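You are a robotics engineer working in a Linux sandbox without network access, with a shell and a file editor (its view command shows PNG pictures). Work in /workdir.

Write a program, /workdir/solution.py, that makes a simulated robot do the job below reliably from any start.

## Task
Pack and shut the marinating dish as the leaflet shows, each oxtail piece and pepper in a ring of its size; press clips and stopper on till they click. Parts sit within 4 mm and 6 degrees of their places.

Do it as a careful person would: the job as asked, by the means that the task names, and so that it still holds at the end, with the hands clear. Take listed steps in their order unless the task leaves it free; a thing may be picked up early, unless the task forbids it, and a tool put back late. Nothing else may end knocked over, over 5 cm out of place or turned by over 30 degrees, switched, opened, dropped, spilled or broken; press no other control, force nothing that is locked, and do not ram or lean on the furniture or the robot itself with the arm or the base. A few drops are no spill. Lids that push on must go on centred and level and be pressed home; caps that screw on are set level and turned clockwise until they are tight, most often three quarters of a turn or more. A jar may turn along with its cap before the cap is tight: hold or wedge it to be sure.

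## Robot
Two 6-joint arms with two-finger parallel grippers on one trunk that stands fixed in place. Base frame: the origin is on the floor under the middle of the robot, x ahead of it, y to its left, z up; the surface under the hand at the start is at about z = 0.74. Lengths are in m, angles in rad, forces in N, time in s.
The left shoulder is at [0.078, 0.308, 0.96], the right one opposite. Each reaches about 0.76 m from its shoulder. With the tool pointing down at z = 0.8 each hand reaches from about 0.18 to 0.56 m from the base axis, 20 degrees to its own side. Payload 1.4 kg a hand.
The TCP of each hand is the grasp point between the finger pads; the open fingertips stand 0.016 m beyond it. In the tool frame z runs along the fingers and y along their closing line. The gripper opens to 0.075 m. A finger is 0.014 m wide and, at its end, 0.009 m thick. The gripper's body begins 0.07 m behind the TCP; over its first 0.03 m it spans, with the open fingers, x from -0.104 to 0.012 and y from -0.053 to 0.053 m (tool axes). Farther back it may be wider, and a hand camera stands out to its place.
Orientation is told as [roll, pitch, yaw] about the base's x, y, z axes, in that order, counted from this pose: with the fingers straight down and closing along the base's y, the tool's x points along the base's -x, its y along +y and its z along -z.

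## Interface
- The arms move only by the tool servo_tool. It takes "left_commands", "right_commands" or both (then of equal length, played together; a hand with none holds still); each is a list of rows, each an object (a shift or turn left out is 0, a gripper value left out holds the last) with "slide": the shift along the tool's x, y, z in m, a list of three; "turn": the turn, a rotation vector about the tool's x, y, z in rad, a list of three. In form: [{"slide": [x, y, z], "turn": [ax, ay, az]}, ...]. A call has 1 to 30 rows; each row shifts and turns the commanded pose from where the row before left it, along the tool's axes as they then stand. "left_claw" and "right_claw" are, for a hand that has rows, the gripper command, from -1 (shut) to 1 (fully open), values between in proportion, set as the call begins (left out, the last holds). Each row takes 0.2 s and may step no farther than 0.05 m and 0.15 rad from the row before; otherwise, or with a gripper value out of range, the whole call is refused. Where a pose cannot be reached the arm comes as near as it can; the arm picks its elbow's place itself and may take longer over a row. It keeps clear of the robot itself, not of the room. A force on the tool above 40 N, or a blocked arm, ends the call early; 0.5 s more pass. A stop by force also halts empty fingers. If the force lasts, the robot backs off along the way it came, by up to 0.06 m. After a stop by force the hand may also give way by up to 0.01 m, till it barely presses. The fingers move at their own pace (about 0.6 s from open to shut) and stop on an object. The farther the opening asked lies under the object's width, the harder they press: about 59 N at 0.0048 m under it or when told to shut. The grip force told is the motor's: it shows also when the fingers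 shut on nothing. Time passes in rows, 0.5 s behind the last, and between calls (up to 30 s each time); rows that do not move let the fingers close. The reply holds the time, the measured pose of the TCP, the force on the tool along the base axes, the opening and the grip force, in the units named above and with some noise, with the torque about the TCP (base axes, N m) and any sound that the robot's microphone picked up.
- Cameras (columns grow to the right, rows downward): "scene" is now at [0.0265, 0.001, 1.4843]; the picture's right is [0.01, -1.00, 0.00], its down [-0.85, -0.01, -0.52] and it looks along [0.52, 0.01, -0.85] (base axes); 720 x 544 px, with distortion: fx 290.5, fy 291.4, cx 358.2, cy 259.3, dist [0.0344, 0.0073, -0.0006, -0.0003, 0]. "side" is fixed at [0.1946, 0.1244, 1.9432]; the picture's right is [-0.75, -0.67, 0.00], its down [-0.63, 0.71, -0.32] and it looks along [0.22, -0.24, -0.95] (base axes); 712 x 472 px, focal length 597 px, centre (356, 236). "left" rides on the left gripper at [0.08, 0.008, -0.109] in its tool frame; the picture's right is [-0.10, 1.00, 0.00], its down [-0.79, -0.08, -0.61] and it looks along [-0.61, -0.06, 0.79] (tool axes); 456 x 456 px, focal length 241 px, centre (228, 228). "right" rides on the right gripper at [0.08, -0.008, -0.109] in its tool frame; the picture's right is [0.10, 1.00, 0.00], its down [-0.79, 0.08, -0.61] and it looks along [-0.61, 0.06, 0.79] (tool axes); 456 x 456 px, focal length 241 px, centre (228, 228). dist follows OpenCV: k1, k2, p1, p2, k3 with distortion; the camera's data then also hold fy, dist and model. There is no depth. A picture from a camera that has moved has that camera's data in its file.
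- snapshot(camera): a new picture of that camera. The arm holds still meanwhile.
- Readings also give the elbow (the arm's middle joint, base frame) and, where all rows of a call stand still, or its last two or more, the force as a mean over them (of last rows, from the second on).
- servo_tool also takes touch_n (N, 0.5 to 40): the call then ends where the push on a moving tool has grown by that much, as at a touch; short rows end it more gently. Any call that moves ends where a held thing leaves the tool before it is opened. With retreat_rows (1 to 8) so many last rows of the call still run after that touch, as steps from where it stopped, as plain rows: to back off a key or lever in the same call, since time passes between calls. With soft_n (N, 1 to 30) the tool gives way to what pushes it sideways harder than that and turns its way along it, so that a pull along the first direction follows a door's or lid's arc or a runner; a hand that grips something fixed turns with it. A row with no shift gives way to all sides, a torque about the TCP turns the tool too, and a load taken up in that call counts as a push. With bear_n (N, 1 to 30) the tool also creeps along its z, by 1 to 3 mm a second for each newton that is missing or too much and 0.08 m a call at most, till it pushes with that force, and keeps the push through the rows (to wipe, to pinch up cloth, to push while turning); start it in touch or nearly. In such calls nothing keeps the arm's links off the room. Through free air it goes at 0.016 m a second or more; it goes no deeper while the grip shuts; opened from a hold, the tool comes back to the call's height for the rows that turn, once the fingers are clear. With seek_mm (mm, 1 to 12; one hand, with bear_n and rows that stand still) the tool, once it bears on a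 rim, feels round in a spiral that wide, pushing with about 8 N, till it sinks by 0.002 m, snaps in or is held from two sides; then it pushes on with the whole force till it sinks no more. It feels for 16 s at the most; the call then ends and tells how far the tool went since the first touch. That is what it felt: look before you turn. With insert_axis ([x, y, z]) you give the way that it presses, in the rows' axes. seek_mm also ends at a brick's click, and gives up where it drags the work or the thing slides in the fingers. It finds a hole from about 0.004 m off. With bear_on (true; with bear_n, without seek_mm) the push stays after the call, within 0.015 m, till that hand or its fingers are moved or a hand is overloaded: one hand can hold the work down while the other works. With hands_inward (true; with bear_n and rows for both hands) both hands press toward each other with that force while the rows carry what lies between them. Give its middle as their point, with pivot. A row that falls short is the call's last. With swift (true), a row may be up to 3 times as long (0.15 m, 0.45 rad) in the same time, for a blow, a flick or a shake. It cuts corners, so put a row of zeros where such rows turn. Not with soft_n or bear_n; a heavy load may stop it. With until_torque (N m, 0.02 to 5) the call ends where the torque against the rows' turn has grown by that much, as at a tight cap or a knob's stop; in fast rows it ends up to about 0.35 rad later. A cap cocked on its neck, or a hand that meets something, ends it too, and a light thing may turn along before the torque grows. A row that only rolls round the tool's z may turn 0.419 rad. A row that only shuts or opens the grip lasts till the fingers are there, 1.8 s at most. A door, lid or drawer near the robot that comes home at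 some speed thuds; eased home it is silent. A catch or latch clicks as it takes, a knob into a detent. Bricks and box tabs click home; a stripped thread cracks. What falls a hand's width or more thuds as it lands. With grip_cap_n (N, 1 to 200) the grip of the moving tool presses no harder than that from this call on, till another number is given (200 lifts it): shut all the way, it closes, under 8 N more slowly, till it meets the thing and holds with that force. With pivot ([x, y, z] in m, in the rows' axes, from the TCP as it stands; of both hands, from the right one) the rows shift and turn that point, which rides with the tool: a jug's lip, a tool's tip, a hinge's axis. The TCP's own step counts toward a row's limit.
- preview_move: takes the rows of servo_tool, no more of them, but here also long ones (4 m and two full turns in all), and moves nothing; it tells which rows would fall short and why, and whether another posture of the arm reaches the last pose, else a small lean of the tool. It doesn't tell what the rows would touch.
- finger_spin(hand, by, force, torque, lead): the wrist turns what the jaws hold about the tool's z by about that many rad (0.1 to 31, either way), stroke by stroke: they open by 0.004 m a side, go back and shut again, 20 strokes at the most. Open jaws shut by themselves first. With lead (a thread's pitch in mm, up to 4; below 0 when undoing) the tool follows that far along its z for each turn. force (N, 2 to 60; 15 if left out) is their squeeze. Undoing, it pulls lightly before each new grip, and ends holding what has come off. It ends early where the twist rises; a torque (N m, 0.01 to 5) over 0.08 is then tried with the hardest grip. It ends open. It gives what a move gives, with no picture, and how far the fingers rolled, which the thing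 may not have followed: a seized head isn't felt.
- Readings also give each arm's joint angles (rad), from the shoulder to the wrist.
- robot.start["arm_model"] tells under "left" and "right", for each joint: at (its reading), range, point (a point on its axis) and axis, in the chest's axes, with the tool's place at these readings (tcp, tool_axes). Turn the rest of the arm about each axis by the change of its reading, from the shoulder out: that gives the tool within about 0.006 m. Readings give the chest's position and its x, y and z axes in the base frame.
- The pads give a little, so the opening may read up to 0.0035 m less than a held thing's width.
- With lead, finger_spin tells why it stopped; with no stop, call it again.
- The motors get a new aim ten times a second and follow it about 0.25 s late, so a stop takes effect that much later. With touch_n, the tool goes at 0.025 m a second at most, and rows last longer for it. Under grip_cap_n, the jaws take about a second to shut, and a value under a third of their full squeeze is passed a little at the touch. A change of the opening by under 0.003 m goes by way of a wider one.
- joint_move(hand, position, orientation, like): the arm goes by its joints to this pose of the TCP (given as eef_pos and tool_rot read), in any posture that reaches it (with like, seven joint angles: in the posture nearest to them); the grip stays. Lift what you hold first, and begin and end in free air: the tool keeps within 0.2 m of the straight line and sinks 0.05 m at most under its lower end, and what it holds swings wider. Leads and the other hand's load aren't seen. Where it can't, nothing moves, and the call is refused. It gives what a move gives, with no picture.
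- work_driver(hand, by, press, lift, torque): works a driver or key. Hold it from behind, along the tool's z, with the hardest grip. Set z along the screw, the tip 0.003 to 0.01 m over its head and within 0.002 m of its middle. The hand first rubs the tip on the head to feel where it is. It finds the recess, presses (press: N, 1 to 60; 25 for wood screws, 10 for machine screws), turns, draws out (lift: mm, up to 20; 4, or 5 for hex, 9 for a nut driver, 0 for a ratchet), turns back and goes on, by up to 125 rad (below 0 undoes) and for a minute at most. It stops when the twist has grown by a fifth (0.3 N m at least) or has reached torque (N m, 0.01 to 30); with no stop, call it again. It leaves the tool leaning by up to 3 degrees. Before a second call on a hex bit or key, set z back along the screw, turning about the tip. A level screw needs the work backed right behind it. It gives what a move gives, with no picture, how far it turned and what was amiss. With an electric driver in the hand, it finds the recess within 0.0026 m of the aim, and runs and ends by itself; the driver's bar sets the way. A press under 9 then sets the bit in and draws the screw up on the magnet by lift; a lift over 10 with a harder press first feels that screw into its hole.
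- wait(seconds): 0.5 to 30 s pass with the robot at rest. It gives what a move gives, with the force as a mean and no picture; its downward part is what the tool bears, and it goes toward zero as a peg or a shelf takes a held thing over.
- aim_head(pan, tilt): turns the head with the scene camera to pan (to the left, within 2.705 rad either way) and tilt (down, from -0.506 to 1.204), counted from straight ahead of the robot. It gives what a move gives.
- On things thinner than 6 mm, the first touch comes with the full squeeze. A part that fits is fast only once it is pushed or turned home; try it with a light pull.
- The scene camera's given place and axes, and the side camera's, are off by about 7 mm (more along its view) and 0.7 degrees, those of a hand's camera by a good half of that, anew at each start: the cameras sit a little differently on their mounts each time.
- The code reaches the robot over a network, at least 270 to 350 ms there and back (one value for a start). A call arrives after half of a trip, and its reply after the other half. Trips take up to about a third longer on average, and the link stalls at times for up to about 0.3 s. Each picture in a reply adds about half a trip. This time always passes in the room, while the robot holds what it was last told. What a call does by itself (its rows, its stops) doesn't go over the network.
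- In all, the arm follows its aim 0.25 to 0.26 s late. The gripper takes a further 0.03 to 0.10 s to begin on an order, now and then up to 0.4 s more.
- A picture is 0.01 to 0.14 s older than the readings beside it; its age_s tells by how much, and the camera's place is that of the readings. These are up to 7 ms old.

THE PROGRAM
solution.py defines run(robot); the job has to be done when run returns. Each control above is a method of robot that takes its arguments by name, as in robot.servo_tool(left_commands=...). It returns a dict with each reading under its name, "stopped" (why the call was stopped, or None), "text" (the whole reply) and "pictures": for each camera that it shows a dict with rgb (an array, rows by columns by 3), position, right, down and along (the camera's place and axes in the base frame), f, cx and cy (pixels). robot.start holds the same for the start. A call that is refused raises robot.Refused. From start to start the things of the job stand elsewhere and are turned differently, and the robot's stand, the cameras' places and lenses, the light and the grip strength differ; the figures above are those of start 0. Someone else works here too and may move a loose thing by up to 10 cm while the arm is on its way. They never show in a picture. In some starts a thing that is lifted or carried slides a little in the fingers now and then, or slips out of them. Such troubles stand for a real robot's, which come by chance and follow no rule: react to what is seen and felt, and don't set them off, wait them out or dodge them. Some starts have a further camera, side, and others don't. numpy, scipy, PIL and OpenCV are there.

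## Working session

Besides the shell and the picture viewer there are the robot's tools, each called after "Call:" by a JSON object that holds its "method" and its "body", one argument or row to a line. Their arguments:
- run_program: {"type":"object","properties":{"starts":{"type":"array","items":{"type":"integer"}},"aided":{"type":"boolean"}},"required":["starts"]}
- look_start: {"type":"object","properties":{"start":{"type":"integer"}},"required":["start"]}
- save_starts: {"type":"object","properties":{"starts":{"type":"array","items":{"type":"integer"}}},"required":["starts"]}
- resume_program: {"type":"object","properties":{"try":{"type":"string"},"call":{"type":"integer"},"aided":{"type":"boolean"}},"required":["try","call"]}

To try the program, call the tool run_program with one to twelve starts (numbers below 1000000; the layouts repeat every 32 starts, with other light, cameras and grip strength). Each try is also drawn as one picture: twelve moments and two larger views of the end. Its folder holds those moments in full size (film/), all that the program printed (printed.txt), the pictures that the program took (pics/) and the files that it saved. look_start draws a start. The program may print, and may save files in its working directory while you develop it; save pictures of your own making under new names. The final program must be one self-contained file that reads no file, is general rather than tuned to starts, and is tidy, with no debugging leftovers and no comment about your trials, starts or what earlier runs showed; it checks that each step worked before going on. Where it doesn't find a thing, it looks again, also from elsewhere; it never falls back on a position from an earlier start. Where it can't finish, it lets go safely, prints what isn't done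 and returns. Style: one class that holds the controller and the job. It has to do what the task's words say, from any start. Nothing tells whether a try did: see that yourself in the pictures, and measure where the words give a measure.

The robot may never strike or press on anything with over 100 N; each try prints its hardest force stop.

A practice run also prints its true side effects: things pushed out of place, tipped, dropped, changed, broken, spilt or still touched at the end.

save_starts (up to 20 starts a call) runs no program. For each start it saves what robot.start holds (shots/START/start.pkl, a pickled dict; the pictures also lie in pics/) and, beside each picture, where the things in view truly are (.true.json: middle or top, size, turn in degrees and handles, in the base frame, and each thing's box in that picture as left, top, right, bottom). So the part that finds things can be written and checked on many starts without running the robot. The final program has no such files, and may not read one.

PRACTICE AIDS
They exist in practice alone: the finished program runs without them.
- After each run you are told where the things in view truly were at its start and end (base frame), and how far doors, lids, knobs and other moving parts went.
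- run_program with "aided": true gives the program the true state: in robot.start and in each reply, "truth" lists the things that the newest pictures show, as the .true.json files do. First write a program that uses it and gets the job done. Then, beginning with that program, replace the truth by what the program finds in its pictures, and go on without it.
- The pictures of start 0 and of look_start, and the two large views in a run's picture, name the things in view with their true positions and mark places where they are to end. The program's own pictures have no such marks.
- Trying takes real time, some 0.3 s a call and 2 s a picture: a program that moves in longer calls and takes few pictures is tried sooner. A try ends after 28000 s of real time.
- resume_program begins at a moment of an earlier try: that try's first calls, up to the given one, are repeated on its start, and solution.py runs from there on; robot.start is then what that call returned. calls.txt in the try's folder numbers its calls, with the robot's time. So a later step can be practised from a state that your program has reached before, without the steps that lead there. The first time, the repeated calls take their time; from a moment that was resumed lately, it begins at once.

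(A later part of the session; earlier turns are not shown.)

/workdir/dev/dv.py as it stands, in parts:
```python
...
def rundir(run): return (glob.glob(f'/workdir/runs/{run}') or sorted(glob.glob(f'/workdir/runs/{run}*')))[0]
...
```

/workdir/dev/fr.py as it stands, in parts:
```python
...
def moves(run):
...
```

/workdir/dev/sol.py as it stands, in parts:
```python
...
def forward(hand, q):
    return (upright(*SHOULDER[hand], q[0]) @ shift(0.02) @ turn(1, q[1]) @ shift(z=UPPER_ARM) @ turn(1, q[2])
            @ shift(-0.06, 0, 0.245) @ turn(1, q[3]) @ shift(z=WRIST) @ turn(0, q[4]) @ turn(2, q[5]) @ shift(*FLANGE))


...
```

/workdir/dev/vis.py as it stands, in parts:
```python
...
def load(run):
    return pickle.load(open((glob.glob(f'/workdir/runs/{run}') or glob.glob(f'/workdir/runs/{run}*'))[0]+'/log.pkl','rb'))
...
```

```bash
cd /workdir/dev; python - <<'E'
from fr import *
np.set_printoptions(precision=0,suppress=True,linewidth=200,formatter={'float':lambda x:'%4.0f'%x})
for x in moves('024_start9'):
    if 309<=x['k']<=366: print(x['k'],x['h'][0],len(x['A'])-1,'cmd',(x['A'][-1]-x['A'][0])[:5]*1000,'did',(x['q']-x['q0'])[:5]*1000,'lag',(x['A'][-1]-x['q'])[:5]*1000,'z %.0f g%.0f'%(x['T'][2,3]*1000,x['gap']*1000))
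E
```

```text
310 l 5 cmd [ -11   28    2  -26   -3] did [ -13   32   -1  -20    1] lag [  -4   10  -16    4   -7] z 814 g64
311 l 7 cmd [   8   49   29  -84   -4] did [   3   45   23  -81   -4] lag [  -0   14  -10    1   -7] z 793 g64
312 l 6 cmd [   5   37   17  -47    0] did [   4   43   15  -48   -1] lag [   1    8   -8    1   -6] z 776 g64
313 l 3 cmd [   0    0    0    0    0] did [   1    1   -2   -2   -3] lag [   0    7   -7    4   -3] z 776 g38
315 l 6 cmd [  -0 -116  -55  171    0] did [  -1 -106  -39  152    1] lag [   1   -3  -22   22   -3] z 820 g38
316 l 30 cmd [-766  343 -735  374 -251] did [-765  345 -750  395 -245] lag [   0   -5   -7    1   -9] z 858 g38
317 l 7 cmd [ -74  -73  144 -139   -3] did [ -72  -72  142 -133   -3] lag [  -2   -5   -5   -5   -8] z 854 g38
319 l 6 cmd [   6   31   13  -44    2] did [   3   16   18  -49   -1] lag [   1   10   -9   -0   -5] z 843 g38
320 l 10 cmd [   3   67   49 -100    3] did [   2   66   51 -101    4] lag [   2   11  -12    1   -6] z 802 g38
322 l 4 cmd [  -5    9    9  -18    3] did [  -4    9    7  -20   -1] lag [   1   11  -10    3   -2] z 796 g38
323 l 6 cmd [  -6   25   15  -37    4] did [  -4   13    8  -16    2] lag [  -0   23   -3  -18    0] z 788 g38
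324 l 2 cmd [   1  -12   -7   21   -2] did [   1   -1   -1    1   -0] lag [   1   12   -9    2   -2] z 789 g38
325 l 3 cmd [   0    0    0    0    0] did [  -0   -0    0   -0    0] lag [   1   12  -10    2   -2] z 789 g50
326 l 8 cmd [   0 -107  -91  194    2] did [   2  -87  -92  186   -0] lag [  -1   -8  -10   10    0] z 848 g50
328 l 3 cmd [   2   -2   -5    7    0] did [   1   -7    1    4   -1] lag [   1   -3  -15   13    1] z 851 g56
329 l 7 cmd [   2   36   44  -85    1] did [   3   23   31  -72    3] lag [   0   10   -2    0   -1] z 834 g56
330 l 8 cmd [  -0   49   46  -81   -2] did [  -2   47   52  -78   -0] lag [   2   12   -8   -3   -2] z 801 g56
331 l 6 cmd [  -4   24    8  -39   -2] did [  -3   29    1  -38   -0] lag [   1    7   -2   -4   -4] z 788 g56
332 l 3 cmd [   0    0    0    0    0] did [  -1   -1    6   -6   -0] lag [   2    8   -8    2   -4] z 787 g39
333 l 3 cmd [   0  -25  -15   40    0] did [   2   -9   -8   30    0] lag [  -0   -8  -15   11   -4] z 793 g39
334 l 4 cmd [   7   -1  -21    9   -1] did [   5   -1  -26   18    1] lag [   3   -7  -10    2   -6] z 800 g39
335 l 6 cmd [   4   25   20  -48   -2] did [   4   15    6  -34    0] lag [   2    3    4  -12   -9] z 792 g39
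336 l 2 cmd [   0  -10  -13   14    3] did [   1   -5    8   -7    1] lag [   2   -2  -18   10   -7] z 792 g39
337 l 4 cmd [   0  -30  -22   52    0] did [  -0  -26  -20   49   -0] lag [   2   -6  -20   13   -7] z 808 g39
338 l 5 cmd [  -5    6   31  -25   -3] did [  -5   -0   11  -10   -4] lag [   2    1   -0   -2   -6] z 806 g39
339 l 7 cmd [  -6   31   34  -55    1] did [  -4   23   36  -54   -0] lag [  -0    9   -2   -3   -5] z 787 g39
340 l 2 cmd [   2   -8    2    0   -1] did [   1   -0    0    0   -0] lag [   1    1   -0   -3   -6] z 787 g39
341 l 4 cmd [   0  -31  -20   51    0] did [   0  -17  -13   46   -0] lag [   1  -13   -8    3   -5] z 798 g39
342 l 3 cmd [   3    8  -18   -1    2] did [   1   -5  -10   -6    1] lag [   4   -1  -15    9   -4] z 802 g39
343 l 6 cmd [   3   37    7  -33    1] did [   2   25    2  -27    2] lag [   5   11  -11    3   -5] z 790 g39
344 l 2 cmd [  -1  -12   -4    6    1] did [  -1    0   -9   10    1] lag [   5   -1   -6   -1   -5] z 792 g39
345 l 3 cmd [   0    0    0    0    0] did [   1   -1    3   -5   -0] lag [   4   -0   -9    4   -5] z 792 g50
346 l 7 cmd [  -3  -87  -93  189    5] did [  -2  -85  -87  183    0] lag [   3   -2  -15   10    0] z 850 g50
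348 l 3 cmd [  -2   -5  -11   16    0] did [   1   -8  -16   20    1] lag [  -0    0  -10    7   -1] z 857 g56
349 l 8 cmd [   0   37   51  -92   -1] did [  -2   24   46  -80   -1] lag [   2   14   -5   -4   -0] z 835 g56
350 l 8 cmd [  -1   48   40  -80    0] did [  -0   50   41  -84   -0] lag [   2   12   -5    0    0] z 804 g56
351 l 5 cmd [  -1   20   14  -33    1] did [  -1   19   18  -37    0] lag [   2   12   -9    4    1] z 792 g56
352 l 3 cmd [   0    0    0    0    0] did [  -1    3   -0    1    1] lag [   3    9   -9    3   -0] z 790 g39
353 l 3 cmd [   0  -24  -16   40    0] did [   1   -4   -4   30    0] lag [   3  -10  -21   13   -0] z 793 g39
354 l 5 cmd [   2  -29   20  -14   -1] did [   1  -33   11   -5    3] lag [   4   -6  -12    5   -4] z 805 g39
355 l 6 cmd [   2   29   24  -48   -4] did [   1   13   17  -37   -0] lag [   4   10   -4   -7   -8] z 796 g39
356 l 2 cmd [  -1  -16   -7   12    3] did [   0   -1   -3    6    4] lag [   3   -5   -9   -1   -8] z 797 g39
357 l 4 cmd [   0  -30  -23   52    0] did [   2  -30  -14   44    1] lag [   1   -5  -18    7   -9] z 812 g39
358 l 6 cmd [   8   13   26  -31   -8] did [   5   -0   18  -26   -8] lag [   4    8  -11    2   -9] z 809 g39
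359 l 7 cmd [   2   38   22  -45   -0] did [   2   29   26  -46   -0] lag [   5   17  -15    3   -9] z 790 g39
360 l 2 cmd [  -1   -9    4   -1   -0] did [  -1    0   -1    1   -1] lag [   5    8  -10    1   -8] z 790 g39
361 l 4 cmd [   0  -31  -21   52    0] did [  -1  -14  -11   41   -1] lag [   6   -9  -20   12   -8] z 799 g39
362 l 4 cmd [ -13    5  -20    6    1] did [  -6   -1  -27   14    0] lag [  -1   -4  -13    4   -6] z 805 g39
363 l 6 cmd [  -4   30   22  -48    1] did [  -4   16   20  -45   -0] lag [   0   10  -12    1   -5] z 794 g39
364 l 2 cmd [  -1  -14   -2    3   -1] did [  -1   -1   -3    4   -0] lag [   1   -3  -10    0   -6] z 795 g39
365 l 3 cmd [   0    0    0    0    0] did [   2    0   -3    2    0] lag [  -1   -3   -7   -2   -6] z 796 g50
366 l 7 cmd [   2  -86  -91  190    6] did [  -2  -86  -83  181   -3] lag [   4   -4  -15    8    2] z 852 g50
```

```bash
cd /workdir/dev; cat sv.py; awk '$1>=256 && $1<=289' ../runs/024_start5/notes.txt | cut -c1-190 | sed 's/  */ /g'; python sv.py 024_start9:260,306 024_start19:486,506 024_start5:289
```

```text
# sv.py RUN:k,k RUN:k ... : show logged hand pictures with what was fitted
from dv import *
ims=[]
for a in sys.argv[1:]:
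    run,ks=a.split(':');L=load(run);V=views(run,L)
    for k in map(int,ks.split(',')):
        k=max(i for i in range(k+1) if L[i][2].get('pictures'))
        ims.append(draw(V[k],V[k].items,2,label=f'{run[-2:]}:{k}')[:580] if k in V else cv2.resize(list(L[k][2]['pictures'].values())[0]['rgb'][110:400,130:586],None,fx=2,fy=2,interpolation=cv2.INTER_CUBIC))
    del L,V
save(grid(ims,min(len(ims),2)))
259 612s locate small oxtail sup 0.76 c0.70 seen 0.99 h0 moved [1.2 2.3 -0.1 0.0 -0.0 -32.0] err[-7.4 -16.8 -0.1 -4.2]
259 612s locate tray sup 0.98 c0.96 seen 0.51 h0 moved [-0.5 3.7 -0.1 -0.1 0.0 0.1] 
259 612s locate large oxtail NONE sup 0.72 c0.65 seen 0.26 h0 moved [2.6 1.4 -0.0 -0.0 0.0 -171.8] err[-7.8 -19.0 -0.0 -1.9]
262 621s lower [36.0 13.0 0.0] at [-0.4 0.3 1.0] F[-0.9 -1.1 0.9] M[-0.1 -0.1] lag[-29.1 -17.9 2.7]
264 624s hold sup 0.71 c0.52 seen 0.75 h0 gap 37.4 moved [-1.3 1.8 0.0 0.0 -0.0 3.4] err[-6.7 -16.4 0.0 -1.4]
264 624s take True gap 37.4
267 631s hold sup 0.63 c0.56 seen 0.76 h0 gap 37.4 moved [0.2 -0.1 -0.2 0.0 -0.0 1.2] err[-7.5 -17.6 1.2 0.4]
267 631s locate rack sup 0.72 c0.62 seen 0.64 h34 moved [1.0 -0.5 0.7 0.0 0.4 0.2] err[-6.9 -18.6 0.7 0.4]
267 631s aim: tool off [-45.2 20.3 -53.3 -0.0 0.0 0.0] world [30.0 18.9 63.5] TRUE[-4.6 -34.7 63.0 1.1] tilt 1 EST[-3.8 -35.3 64.3]
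269 637s lower [52.0 17.0] at [26.7 16.2 33.2] F[-1.8 0.3 5.6] M[0.4 -0.8] lag[-26.1 -20.0 -10.8]
270 637s hold sup 0.63 c0.52 seen 0.75 h0 gap 37.4 moved [-0.7 0.7 -0.1 -0.0 0.0 4.8] err[-7.8 -18.5 2.8 4.4]
270 637s locate rack sup 0.70 c0.62 seen 0.62 h33 moved [-0.4 0.5 0.4 0.1 0.3 -0.0] err[-7.3 -19.0 0.4 0.4]
270 637s aim: tool off [-35.6 15.2 -24.7 0.1 0.0 0.1] world [27.2 15.8 33.5] TRUE[-5.1 -30.5 31.0 6.1] tilt 5 EST[-4.5 -31.2 33.9]
271 640s lower [11.0] at [10.5 2.0 5.5] F[0.0 1.9 1.8] M[0.7 -0.2] lag[-36.0 -18.4 -5.0]
272 643s lower [-3.0] at [6.7 0.8 4.8] F[1.4 0.3 6.7] M[1.3 -0.6] lag[-42.9 -18.3 -12.5]
275 648s lower [11.0] at [-0.9 -0.5 10.3] F[0.2 0.8 -0.4] M[-0.1 0.1] lag[-30.4 -20.7 12.1]
276 650s lower [-3.0] at [-1.2 -2.0 5.9] F[0.8 -0.5 1.7] M[0.8 0.1] lag[-29.0 -19.3 3.0]
279 655s lower [11.0] at [20.8 10.8 25.4] F[-2.8 1.3 2.0] M[0.3 -0.9] lag[-18.8 -16.1 -1.4]
280 657s lower [-3.0] at [10.8 1.2 4.7] F[-0.1 -1.7 5.6] M[0.9 0.2] lag[-28.4 -15.1 -9.0]
283 660s hold sup 0.54 c0.40 seen 0.72 h0 gap 37.4 moved [-2.5 3.6 -0.7 -0.0 -0.0 13.9] err[-10.0 -23.6 14.7 -4.8]
283 660s locate rack sup 0.62 c0.60 seen 0.52 h12 moved [-1.0 -1.6 1.3 -0.6 0.4 0.1] err[-7.8 -18.0 1.3 0.5]
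283 660s aim: tool off [-9.1 2.7 -5.5 0.0 -0.0 0.1] world [7.0 2.9 7.9] TRUE[0.4 -12.0 -6.0 30.1] tilt 59 EST[-2.1 -7.3 8.7]
284 663s lower [11.0] at [0.0 -0.1 8.7] F[-1.1 0.4 0.4] M[-0.2 0.2] lag[-28.0 -19.2 9.5]
285 665s lower [-3.0] at [0.3 -0.8 4.3] F[-0.8 1.2 3.0] M[0.1 0.5] lag[-28.2 -18.8 2.1]
289 670s locate rack sup 0.50 c0.46 seen 0.70 h27 moved [0.1 -0.8 1.4 0.3 0.2 -0.1] err[-6.9 -17.9 1.4 0.4]
289 670s locate small oxtail NONE sup 0.34 c0.43 seen 0.99 h0 moved [14.4 -1.9 0.1 0.0 -0.0 85.3] err[-13.1 -15.7 11.7 63.5]
289 670s SETBACK the small oxtail is not where it was put
289 670s CONFIRM small oxtail False TRUE[8.1 1.1 -10.0 47.1] tilt 80 EST[0.3 0.8 0.0]
```

View /workdir/dev/img/m.png

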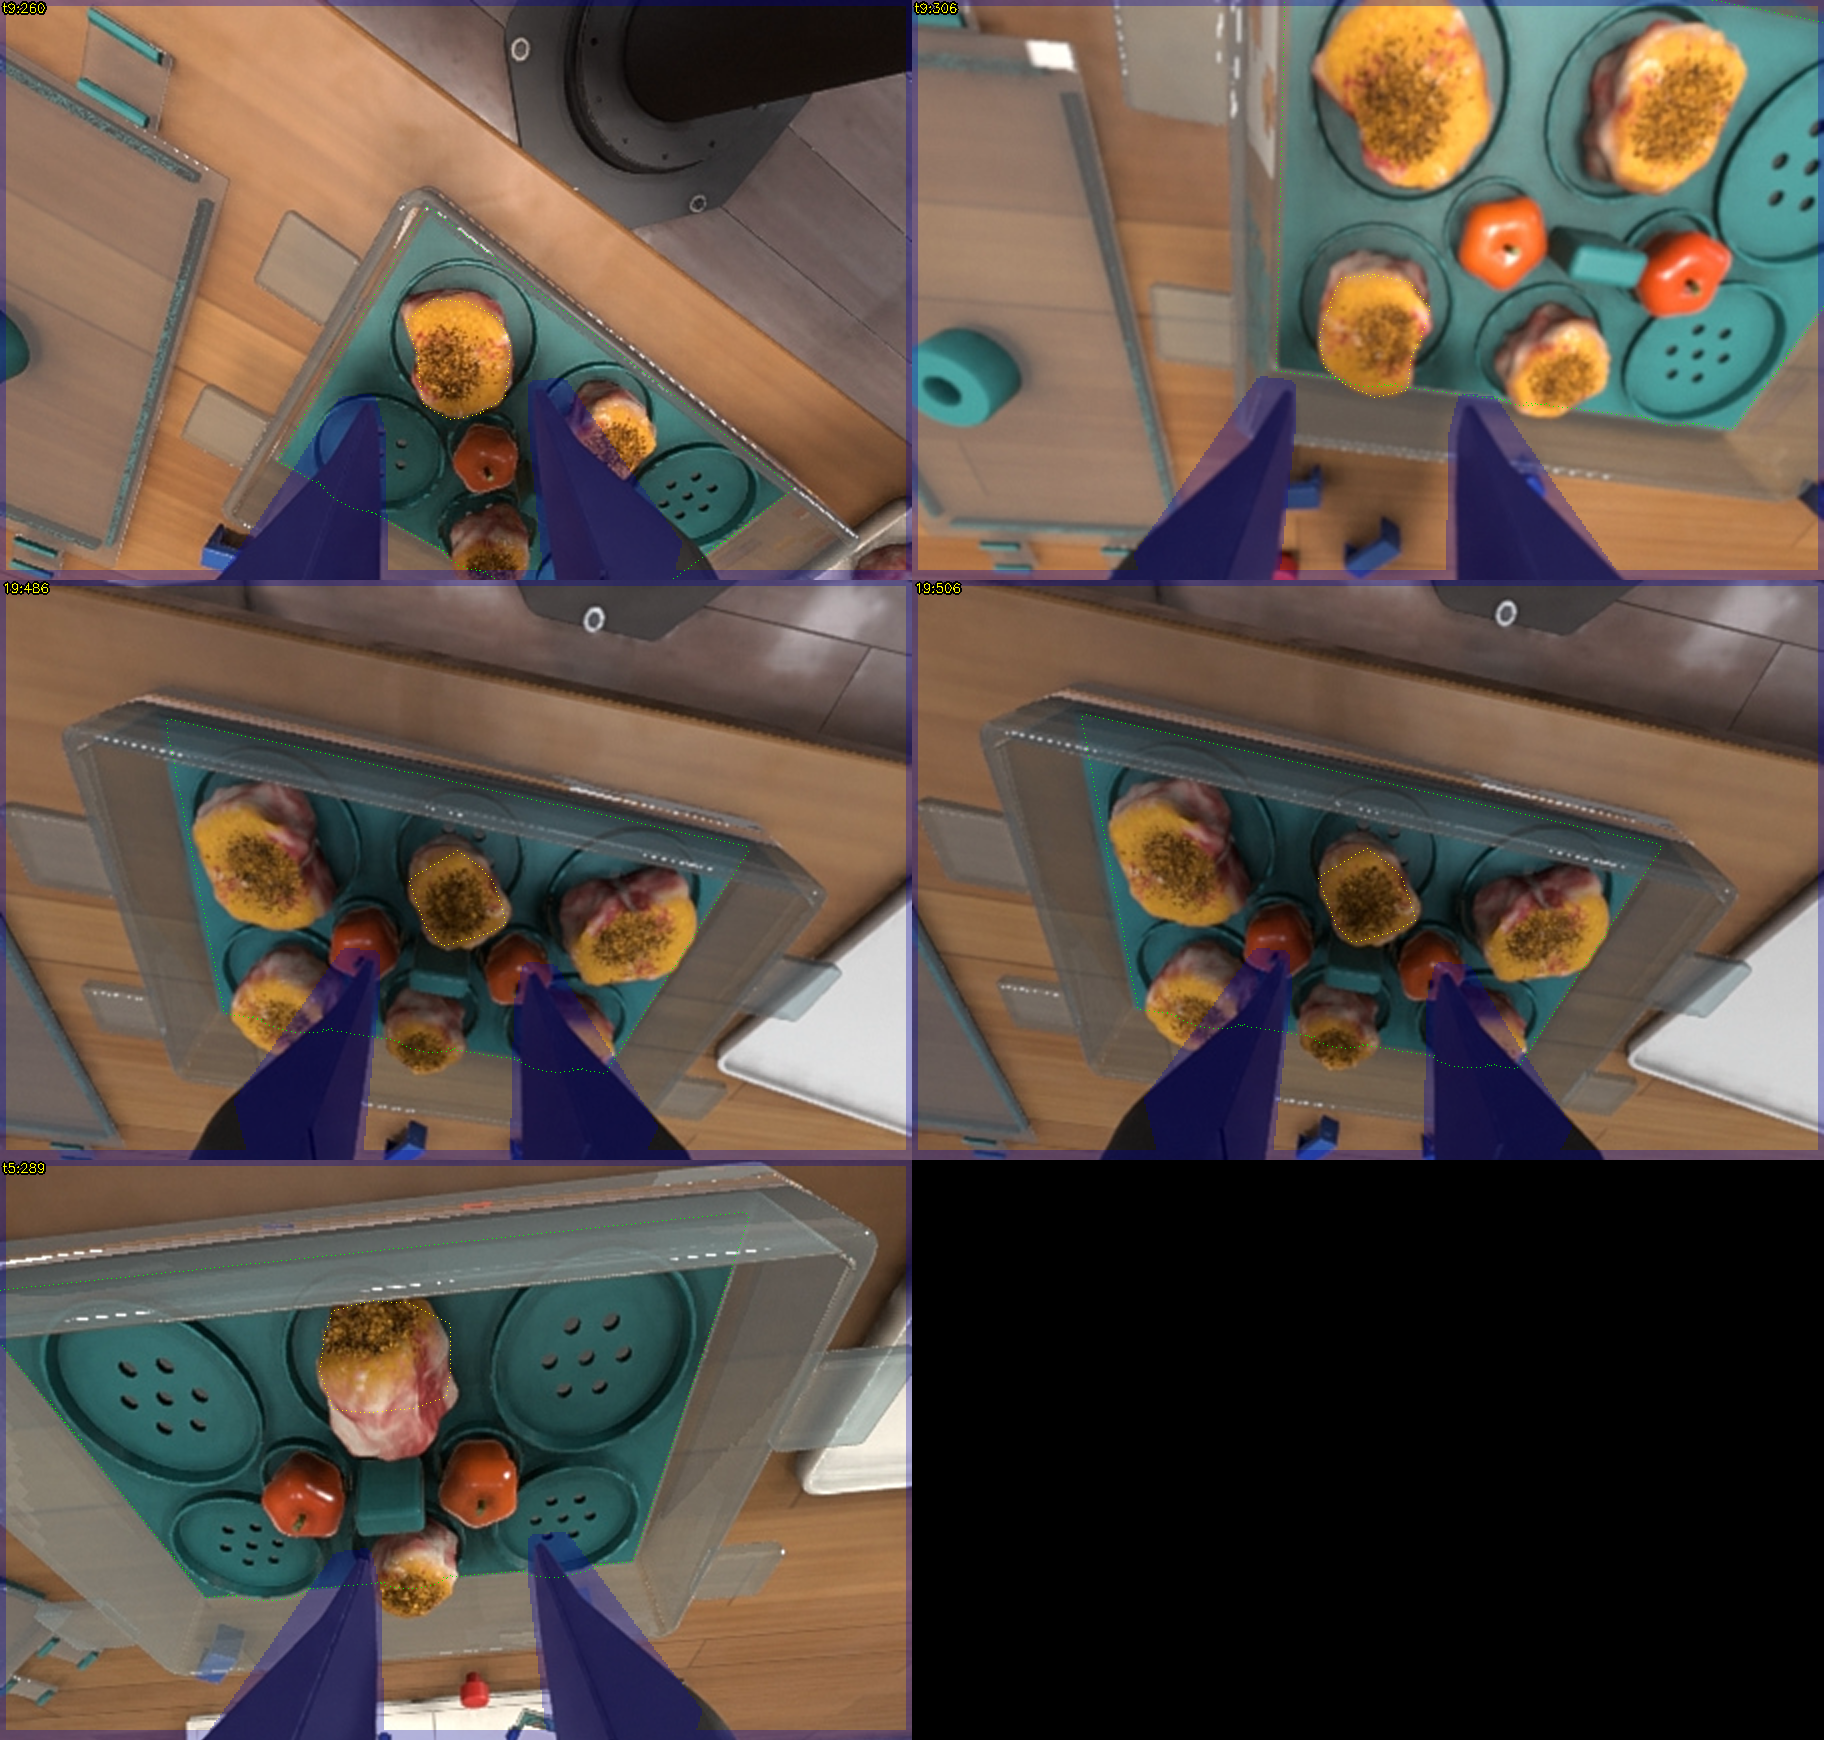

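```bash
cd /workdir/dev; python - <<'E'
from fr import *
for run,k,h in (('024_start9',275,'right'),('024_start19',355,'right'),('024_start5',184,'left')):
    L=pickle.load(open(rundir(run)+'/log.pkl','rb'))
    print(run,[l for l in L[k][2]['text'].split('\n') if 'reach' in l],len(L[k][1][h+'_commands']))
    for i in range(k-2,k+3):
        r=L[i][2]
        if h+'_eef_pos' in r: print('  ',i,r[h+'_eef_pos'],r[h+'_tool_rot'],r[h+'_joint angles'],r[h+'_contact_force'])
print([(j['range']) for j in L[0][2]['arm_model']['right']['joints']] if 'joints' in L[0][2]['arm_model']['right'] else L[0][2]['arm_model']['right'])
E
cd ../runs; awk '$1>=172 && $1<=192' 024_start5/notes.txt | cut -c1-190 | sed 's/  */ /g'; awk '$1>=351 && $1<=355' 024_start19/notes.txt | cut -c1-150 | sed 's/  */ /g';awk '$1>=260 && $1<=275' 024_start9/notes.txt | grep -v locate| cut -c1-150 | sed 's/  */ /g'
```

```text
024_start9 ['right hand out of reach, approached as far as the arm can: row 6 (row 6: joint 6 at its end (1 is at the shoulder); short by 0.006 m and 0.017 rad)'] 9
   274 [0.4149, -0.1354, 0.8455] [-0.017, 0.16, 2.634] [0.592, 0.415, 0.0, 1.915, 0.723, 1.705, -2.051] [-0.5, -0.5, -0.5]
   275 [0.4161, -0.1347, 0.8243] [-0.021, 0.162, 2.632] [0.592, 0.461, 0.0, 1.946, 0.642, 1.705, -2.049] [-0.3, 0.5, 0.5]
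   276 [0.4141, -0.1367, 0.8665] [-0.011, 0.157, 2.635] [0.59, 0.379, 0.0, 1.873, 0.808, 1.705, -2.053] [-0.5, -0.5, -1.8]
   277 [0.3114, 0.1758, 0.8284] [-0.049, 0.143, 2.761] [1.21, 1.281, 0.0, 0.431, 1.384, 1.716, -1.557] [0.2, -2.1, -0.5]
024_start19 ["right hand out of reach, approached as far as the arm can: row 2 (row 2: the arm would meet the robot's body; short by 0.003 m and 0.0 rad)"] 8
   354 [0.2669, 0.0877, 0.8248] [-0.049, 0.098, 2.109] [1.199, 0.892, 0.0, 1.185, 1.087, 1.677, -0.909] [0.5, -0.7, 0.4]
   355 [0.2669, 0.0877, 0.8247] [-0.049, 0.098, 2.109] [1.199, 0.892, 0.0, 1.185, 1.087, 1.677, -0.909] [0.2, 0.0, 0.4]
   356 [0.2668, 0.0866, 0.8217] [-0.047, 0.098, 2.109] [1.199, 0.892, 0.0, 1.197, 1.075, 1.677, -0.909] [0.5, 0.3, 0.0]
   357 [0.2677, 0.0854, 0.8689] [-0.04, 0.103, 2.108] [1.196, 0.852, 0.0, 1.08, 1.241, 1.677, -0.913] [0.0, -0.9, -1.4]
024_start5 ["left hand out of reach, approached as far as the arm can: row 1 (row 1: the arm can't take that pose from this posture; short by 0.0 m and 0.07 rad)"] 3
   182 [0.3619, -0.0952, 0.7923] [-0.044, -0.159, -1.587] [0.929, 1.127, 0.0, 0.827, 1.087, 1.44, -0.654] [-4.4, -0.2, 1.1]
   183 [0.3633, -0.0941, 0.7928] [-0.051, -0.168, -1.587] [0.922, 1.121, 0.0, 0.838, 1.08, 1.428, -0.663] [-6.6, -3.7, 2.7]
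   184 [0.3617, -0.095, 0.7925] [-0.054, -0.169, -1.586] [0.923, 1.122, 0.0, 0.838, 1.082, 1.424, -0.66] [-0.4, 0.5, -0.6]
   185 [0.3882, -0.0802, 0.8599] [-0.058, -0.181, -1.583] [0.862, 1.164, 0.0, 0.487, 1.393, 1.408, -0.719] [-0.4, -0.9, 0.1]
   186 [0.3396, -0.0067, 1.0097] [-0.309, -0.175, 0.051] [0.717, 0.367, 0.0, 1.299, 1.138, 1.466, 0.757] [1.4, -1.6, -0.3]
{'at': [0.22934, 0.16074, 0.0, 1.69402, 1.28631, 1.56382, 0.22794], 'range': [[-2.58309, 3.01942], [-1.53589, 2.05949], [0.0, 0.0], [0.03491, 3.05433], [-1.53589, 1.53589], [0.03491, 3.10669], [-2.05949, 2.05949]], 'point': [[0.06, -0.3, -0.0409], [0.0795, -0.2954, 0.0], [0.0795, -0.2954, 0.0], [0.1206, -0.2858, 0.2606], [0.366, -0.2285, 0.2495], [0.4045, -0.2196, 0.1755], [0.366, -0.2283, 0.1402]], 'axis': [[0.0, 0.0, 1.0], [-0.2274, 0.9738, 0.0], [0.0, 0.0, 0.0], [-0.2274, 0.9738, 0.0], [-0.2274, 0.9738, 0.0], [-0.9738, -0.2274, -0.0003], [-0.0013, 0.0069, -1.0]], 'slides': [False, False, False, False, False, False, False], 'tcp': [0.3219, -0.2275, 0.0093], 'tool_axes': [[-1.0, -0.0014, 0.0012], [-0.0014, 1.0, 0.0069], [-0.0013, 0.0069, -1.0]]}
172 403s locate rack sup 0.79 c0.49 seen 0.67 h37 moved [-1.7 1.8 1.2 1.0 0.2 0.0] err[-8.3 -19.3 1.2 0.5]
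172 403s locate pepper sup 0.86 c0.75 seen 0.98 h0 moved [-0.3 -0.7 -0.1 -0.0 0.0 0.0] err[-8.6 -17.9 1.0 -77.1]
172 403s sits pepper True [-0.3 -0.7 -0.1 -0.0 0.0 0.0]
172 403s CONFIRM pepper True TRUE[-1.0 0.4 0.0 78.0] tilt 0 EST[-0.3 -0.7 0.0]
174 410s survey 17 dish[-8.7 -20.5 -0.0 0.5] lid[-0.3 -14.1 -0.0 -0.1] pepp[-2.2 -13.3 0.0 63.5] larg[-3.9 -16.5 0.0 172.7] larg[-6.9 -16.2 -0.0 170.0] larg[-4.6 -17.3 -0.0 -4.4] larg[-7.5 -
174 410s PLAN rack [345.7 -118.3 746.0] left seat [346.3 -120.5 746.0] cost 2.2 w10 face 180 tilt 8 spin 0 SLIDE[12.5 -21.7 0.0 0.0 0.0 -0.0] cpu 2.8
177 422s locate rack sup 0.80 c0.54 seen 0.64 h30 moved [1.3 -1.2 0.6 0.9 0.5 0.0] err[-7.1 -17.9 0.6 0.5]
180 430s lower [36.0 13.0 0.0] at [0.8 -1.9 3.7] F[-0.5 0.6 0.6] M[0.0 0.1] lag[-0.2 1.9 -5.1]
181 431s take True gap 11.4
184 438s !! left hand out of reach, approached as far as the arm can: row 1 (row 1: the arm can't take that pose from this posture; short by 0.0 m and 0.07 rad)
187 446s locate dish sup 0.97 c0.94 seen 0.74 h0 moved [-2.4 3.2 -0.1 0.2 0.1 0.2] err[-6.2 -18.6 -0.1 0.4]
187 446s locate rack sup 0.79 c0.39 seen 0.89 h31 moved [2.5 -1.3 0.7 0.4 -0.0 -0.0] err[-5.9 -19.1 0.5 0.4]
187 446s sits rack False [2.5 -1.3 0.7 0.4 -0.0 -0.0]
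187 446s CORRECT rack TRUE[3.0 -1.0 0.0 0.0] tilt 0 EST[2.5 -1.3 0.0]
191 459s lower [36.0 13.0 0.0] at [24.5 18.1 1.9] F[-0.6 -0.3 0.1] M[0.0 -0.1] lag[-28.4 -17.2 2.7]
192 461s SETBACK the fingers have not got the rack
192 461s CONFIRM rack False TRUE[3.0 -1.0 0.0 0.0] tilt 0 EST[2.5 -1.3 0.0]
351 790s locate rack sup 0.77 c0.63 seen 0.46 h12 moved [0.8 1.0 1.8 -0.9 -0.1 -0.1] err[-3.2 -9.8 1.8 -0.8]
351 790s locate large oxtail sup 0.76 c0.79 seen 0.99 h0 moved [-2.0 0.4 -0.0 0.0 -0.0 0.8] err[-4.2 -10.7 1.1 -3.2]
351 790s sits large oxtail True [-2.0 0.4 -0.0 0.0 -0.0 0.8]
351 790s CONFIRM large oxtail True TRUE[0.1 0.0 0.0 -23.2] tilt 0 EST[-1.7 1.2 0.0]
351 790s PLAN large oxtail [274.4 59.4 744.0] right seat [267.9 -256.9 753.0] cost 2.4 w48 face 345 tilt -8 spin 150 cpu 0.5
353 797s locate large oxtail sup 0.89 c0.82 seen 0.99 h0 moved [0.8 2.2 -0.0 0.0 -0.0 4.4] err[-3.7 -10.6 -0.0 -1.6]
353 797s locate tray sup 0.97 c0.95 seen 0.88 h0 moved [-0.8 -3.8 0.2 0.0 -0.1 -0.0] 
355 802s !! right hand out of reach, approached as far as the arm can: row 2 (row 2: the arm would meet the robot's body; short by 0.003 m and 0.0
355 802s SETBACK the right hand met something on its way down
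260 571s sits large oxtail True [0.6 0.2 0.1 -0.0 -0.0 -1.5]
260 571s CONFIRM large oxtail True TRUE[-1.1 -2.3 0.0 -4.6] tilt 0 EST[0.7 0.1 0.0]
260 571s PLAN large oxtail [312.8 153.6 744.0] right seat [401.9 -157.6 753.0] cost 5.1 w48 face 15 tilt -8 spin 45 cpu 1.0
268 598s lower [36.0 13.0 0.0] at [1.7 1.6 6.0] F[-0.6 0.2 -0.5] M[0.0 0.1] lag[-2.1 -0.3 -3.6]
270 601s hold sup 0.74 c0.68 seen 0.75 h0 gap 45.3 moved [3.7 0.3 0.0 0.0 0.0 -3.0] err[-0.2 -8.9 0.3 -7.9]
270 601s take True gap 45.3
273 609s hold sup 0.67 c0.58 seen 0.83 h0 gap 45.3 moved [-0.7 0.9 -0.3 0.0 -0.0 12.4] err[-1.4 -11.7 -0.6 5.0]
273 609s aim: tool off [3.0 7.7 -68.7 0.2 0.1 0.0] world [-9.0 -2.6 68.6] TRUE[-0.4 4.8 70.0 7.5] tilt 1 EST[4.0 8.4 69.8]
275 614s !! right hand out of reach, approached as far as the arm can: row 6 (row 6: joint 6 at its end (1 is at the shoulder); short by 0.006 m a
275 614s SETBACK the right hand met something on its way down
```

```bash
cd /workdir/dev; python - <<'E'
from fr import *
L=pickle.load(open(rundir('024_start5')+'/log.pkl','rb'))
for x in moves('024_start5'):
    if 180<=x['k']<=184: print(x['k'],len(x['A'])-1,'cmd',(x['A'][-1]-x['A'][0])*1000,'did',(x['q']-x['q0'])*1000,'lag',((x['A'][-1]-x['q'])*1000).round(),(forward('left',x['A'][-1])-x['T'])[:3,3]*1000,x['F'],L[x['k']][2]['left_torque'])
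print(L[184][2]['text'][:330]);print(L[184][1])
E
grep -c SLIDE ../runs/*/notes.txt | grep -v ":0"
```

```text
180 6 cmd [  2.86   19.694  26.001 -46.959   0.945  -1.965] did [  0.796  17.516  15.398 -40.668  -0.391   0.111] lag [  2.   4.  14. -11.   1.   4.] [-0.247  1.9   -5.126] [-0.5, 0.6, 0.6] [0.0, 0.01, -0.01]
181 3 cmd [0. 0. 0. 0. 0. 0.] did [  0.177  -1.611  13.546 -12.727   0.612   0.111] lag [2. 5. 0. 1. 1. 3.] [ 0.053  1.5   -2.526] [0.2, -1.4, 1.1] [0.05, 0.17, 0.03]
182 8 cmd [ 44.776  21.291 -41.355  23.993   5.453  45.116] did [ 21.516  21.969 -51.392  41.535  29.939  21.95 ] lag [ 25.   5.  10. -16. -24.  27.] [14.321  9.942 -4.651] [-4.4, -0.2, 1.1] [0.23, -0.12, 0.1]
183 7 cmd [ 23.92   -0.678  10.037 -17.542 -24.486  23.166] did [ 7.064 -5.024  7.498 -4.34  11.746  7.133] lag [ 42.   9.  13. -29. -60.  43.] [27.197 17.976 -7.099] [-6.6, -3.7, 2.7] [0.29, -0.17, 0.15]
time_s: 437.9
left_eef_pos: [0.3617, -0.095, 0.7925]
left_tool_rot: [-0.054, -0.169, -1.586]
left_contact_force: [-0.4, 0.5, -0.6]
left_mean force: [-0.66, 0.53, -0.15]
left_torque: [0.02, 0.06, 0.01]
left_finger_gap: 0.0221
left_finger_force: 0.2
left_joint angles: [0.923, 1.122, 0.0, 0.838, 1.082, 1.424, -0.66]
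left_elbow: [0.
{'left_commands': [{}, {}, {}], 'left_claw': -0.4026666666666666}
../runs/023_start21/notes.txt:1
../runs/024_start5/notes.txt:1
```

```bash
cd /workdir/dev; cat > tr.py <<'E'
# tr.py RUN word : how the things with this word in their name truly moved
from dv import *
L=pickle.load(open(rundir(sys.argv[1])+'/log.pkl','rb'));lo,hi=(map(int,sys.argv[3:5]) if len(sys.argv)>3 else (0,9999));last=[]
for k,(n,a,r) in enumerate(L):
    if lo<=k<=hi and r.get('pictures') and r.get('truth'):
        for t in r['truth']:
            if sys.argv[2] in t['name']:
                key=(*t['centre'],t['yaw'],t['tilt'])
                if not any(np.abs(np.subtract(key,o)*(1000,1000,1000,.4,.5)).max()<1.5 for o in last): print(k,t['name'][:5],key);last.append(key)
E
python tr.py 024_start19 small 180 510; awk '$1>=416 && $1<=506' ../runs/024_start19/notes.txt | grep -v "locate\|lower \[11"| cut -c1-170 | sed 's/  */ /g'
```

```text
182 small (0.268, -0.17, 0.79, -67.0, 1)
182 small (0.342, 0.053, 0.761, -16.0, 0)
188 small (0.268, -0.17, 0.77, -67.0, 0)
200 small (0.357, -0.17, 0.844, -57.0, 0)
203 small (0.357, -0.173, 0.789, -57.0, 0)
209 small (0.358, -0.172, 0.77, -57.0, 0)
322 small (0.266, -0.171, 0.77, -66.0, 0)
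322 small (0.356, -0.173, 0.77, -57.0, 0)
472 small (0.264, -0.173, 0.786, -68.0, 1)
486 small (0.273, -0.169, 0.772, -71.0, 14)
506 small (0.274, -0.171, 0.772, -72.0, 14)
417 927s survey 17 dish[-3.4 -12.9 0.0 0.3] lid[0.1 -17.0 0.0 0.4] larg[-4.0 -9.2 0.0 -4.5] clip[-1.0 -10.3 0.0 0.2] clip[-0.4 -11.9 0.0 0.7] clip[0.3 -13.2 0.0 9.4] clip
417 927s PLAN large oxtail [305.0 206.8 744.0] right seat [345.9 -259.6 753.0] cost 11.6 w48 face 195 tilt 23 spin 240 cpu 2.1
423 945s lower [36.0 13.0 0.0] at [0.4 -0.5 -4.8] F[2.8 7.9 -0.4] M[-0.5 0.0] lag[3.1 0.5 8.1]
425 948s hold sup 0.65 c0.61 seen 0.75 h0 gap 45.5 moved [-6.8 -4.1 0.2 -0.0 0.0 -4.4] err[6.8 -1.1 -2.7 -9.6]
425 948s take True gap 45.5
428 957s hold sup 0.67 c0.60 seen 0.78 h0 gap 45.5 moved [-0.0 -0.2 0.1 -0.0 0.1 -1.3] err[9.4 -12.0 -5.8 -11.0]
428 957s aim: tool off [-21.7 -0.5 -61.3 0.0 -0.1 -0.1] world [-3.3 0.6 65.0] TRUE[12.1 7.4 71.0 9.6] tilt 1 EST[3.0 1.2 65.0]
430 962s lower [52.0 17.0] at [1.2 -0.6 16.5] F[-0.3 0.5 -0.1] M[-0.1 0.1] lag[0.9 -0.1 3.5]
431 962s hold sup 0.61 c0.63 seen 0.77 h0 gap 45.5 moved [-0.1 0.4 -0.2 -0.0 0.0 -0.2] err[8.9 -13.1 -6.4 -11.5]
431 962s aim: tool off [-7.4 -2.0 -15.4 0.0 -0.1 0.1] world [0.5 -2.1 17.1] TRUE[7.8 4.7 23.0 9.6] tilt 1 EST[-1.6 1.5 16.4]
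433 967s lower [-3.0] at [0.4 0.5 -1.3] F[-0.2 -0.2 1.3] M[0.3 0.2] lag[0.3 0.7 2.5]
438 976s sits large oxtail False [7.1 3.6 -0.1 -0.0 -0.0 14.2]
438 976s CORRECT large oxtail TRUE[8.0 2.5 -1.0 9.6] tilt 8 EST[7.1 3.6 0.0]
442 986s lower [36.0 13.0 0.0] at [1.6 -0.5 2.1] F[-0.4 0.7 1.6] M[-1.2 0.4] lag[-2.6 -0.3 -0.3]
446 994s lower [-3.0] at [4.5 1.8 -0.4] F[0.4 1.0 2.0] M[-0.4 0.3] lag[-1.6 -0.7 0.9]
450 1001s lower [-3.0] at [1.9 0.0 0.2] F[1.3 0.1 0.0] M[0.0 -0.2] lag[0.2 1.3 2.9]
454 1008s lower [-3.0] at [3.9 0.4 -0.1] F[-0.6 0.2 0.3] M[0.4 0.0] lag[0.6 2.3 2.1]
459 1017s sits large oxtail True [0.5 -2.0 0.1 -0.0 -0.0 -8.1]
459 1017s CONFIRM large oxtail True TRUE[0.0 -3.6 0.0 9.6] tilt 0 EST[1.0 -1.8 0.0]
461 1021s sits pepper True [1.4 -2.0 -0.0 0.0 0.0 0.0]
461 1021s sits pepper True [0.2 2.2 -0.0 -0.0 0.0 -0.0]
461 1021s sits small oxtail False [-3.6 -0.9 0.1 -0.0 0.0 4.1]
463 1026s sits small oxtail False [-3.8 0.9 0.0 0.0 -0.0 -6.5]
463 1026s sits large oxtail True [-1.4 0.4 0.0 0.0 0.0 0.5]
463 1026s sits large oxtail True [2.0 -1.4 0.1 0.0 -0.0 -3.0]
463 1026s sits small oxtail True [-0.3 0.0 -0.0 0.0 0.0 -0.7]
463 1026s sits large oxtail True [0.5 1.7 0.0 0.0 -0.0 1.5]
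463 1026s sits large oxtail True [-0.6 -2.4 0.0 -0.0 0.0 -0.1]
463 1026s PLAN small oxtail [261.0 -180.8 753.0] right seat [264.8 -180.1 753.0] cost 6.3 w43 face 345 tilt 8 spin 105 cpu 0.1
468 1039s lower [36.0 13.0 0.0] at [-0.4 -1.6 -1.1] F[-0.1 0.5 0.7] M[0.0 0.3] lag[-0.2 0.9 2.7]
470 1042s hold sup 0.69 c0.59 seen 0.68 h0 gap 38.3 moved [0.6 1.4 0.0 -0.0 0.0 -5.6] err[-1.3 -9.8 -0.3 -6.6]
470 1042s take True gap 38.3
472 1044s hold sup 0.71 c0.63 seen 0.70 h0 gap 38.1 moved [-0.2 -0.2 -0.2 0.0 0.0 1.0] err[-1.3 -9.8 -0.5 -4.5]
472 1044s aim: tool off [3.2 -2.5 -16.9 0.0 -0.1 0.0] world [-5.2 -2.7 16.3] TRUE[-4.1 -1.3 16.0 4.9] tilt 1 EST[-5.8 -1.1 15.5]
474 1049s lower [-3.0] at [1.2 1.8 2.0] F[-0.4 -0.1 2.8] M[-0.6 0.1] lag[1.8 0.4 -1.0]
478 1056s lower [-3.0] at [-0.2 0.7 1.7] F[-1.4 0.7 4.9] M[-0.2 -1.0] lag[0.8 -1.2 -1.6]
482 1063s lower [-3.0] at [1.5 -0.4 2.7] F[-2.0 -0.8 5.1] M[-0.7 -0.5] lag[1.5 1.9 -1.6]
486 1068s sits small oxtail False [2.3 1.0 0.1 -0.0 -0.0 -2.0]
486 1068s CORRECT small oxtail TRUE[5.7 -0.1 -5.0 1.9] tilt 14 EST[2.3 1.0 0.0]
490 1078s lower [36.0 13.0 0.0] at [0.9 -0.4 0.5] F[0.2 0.3 -1.3] M[-0.3 0.4] lag[-1.2 1.2 1.9]
494 1085s lower [-3.0] at [2.3 1.6 -0.1] F[-3.0 -2.1 3.3] M[0.0 0.6] lag[-0.0 1.4 2.8]
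498 1092s lower [-3.0] at [-0.1 -0.8 -0.3] F[-1.4 0.5 4.5] M[-0.2 0.5] lag[0.8 1.2 0.9]
502 1098s lower [-3.0] at [2.3 0.6 0.2] F[-0.3 -1.1 0.8] M[0.0 0.4] lag[-0.7 1.7 0.4]
506 1104s sits small oxtail True [2.2 -1.1 0.2 -0.0 -0.0 0.7]
506 1104s CONFIRM small oxtail True TRUE[6.0 -2.3 -5.0 0.9] tilt 14 EST[2.2 -1.2 0.0]
```

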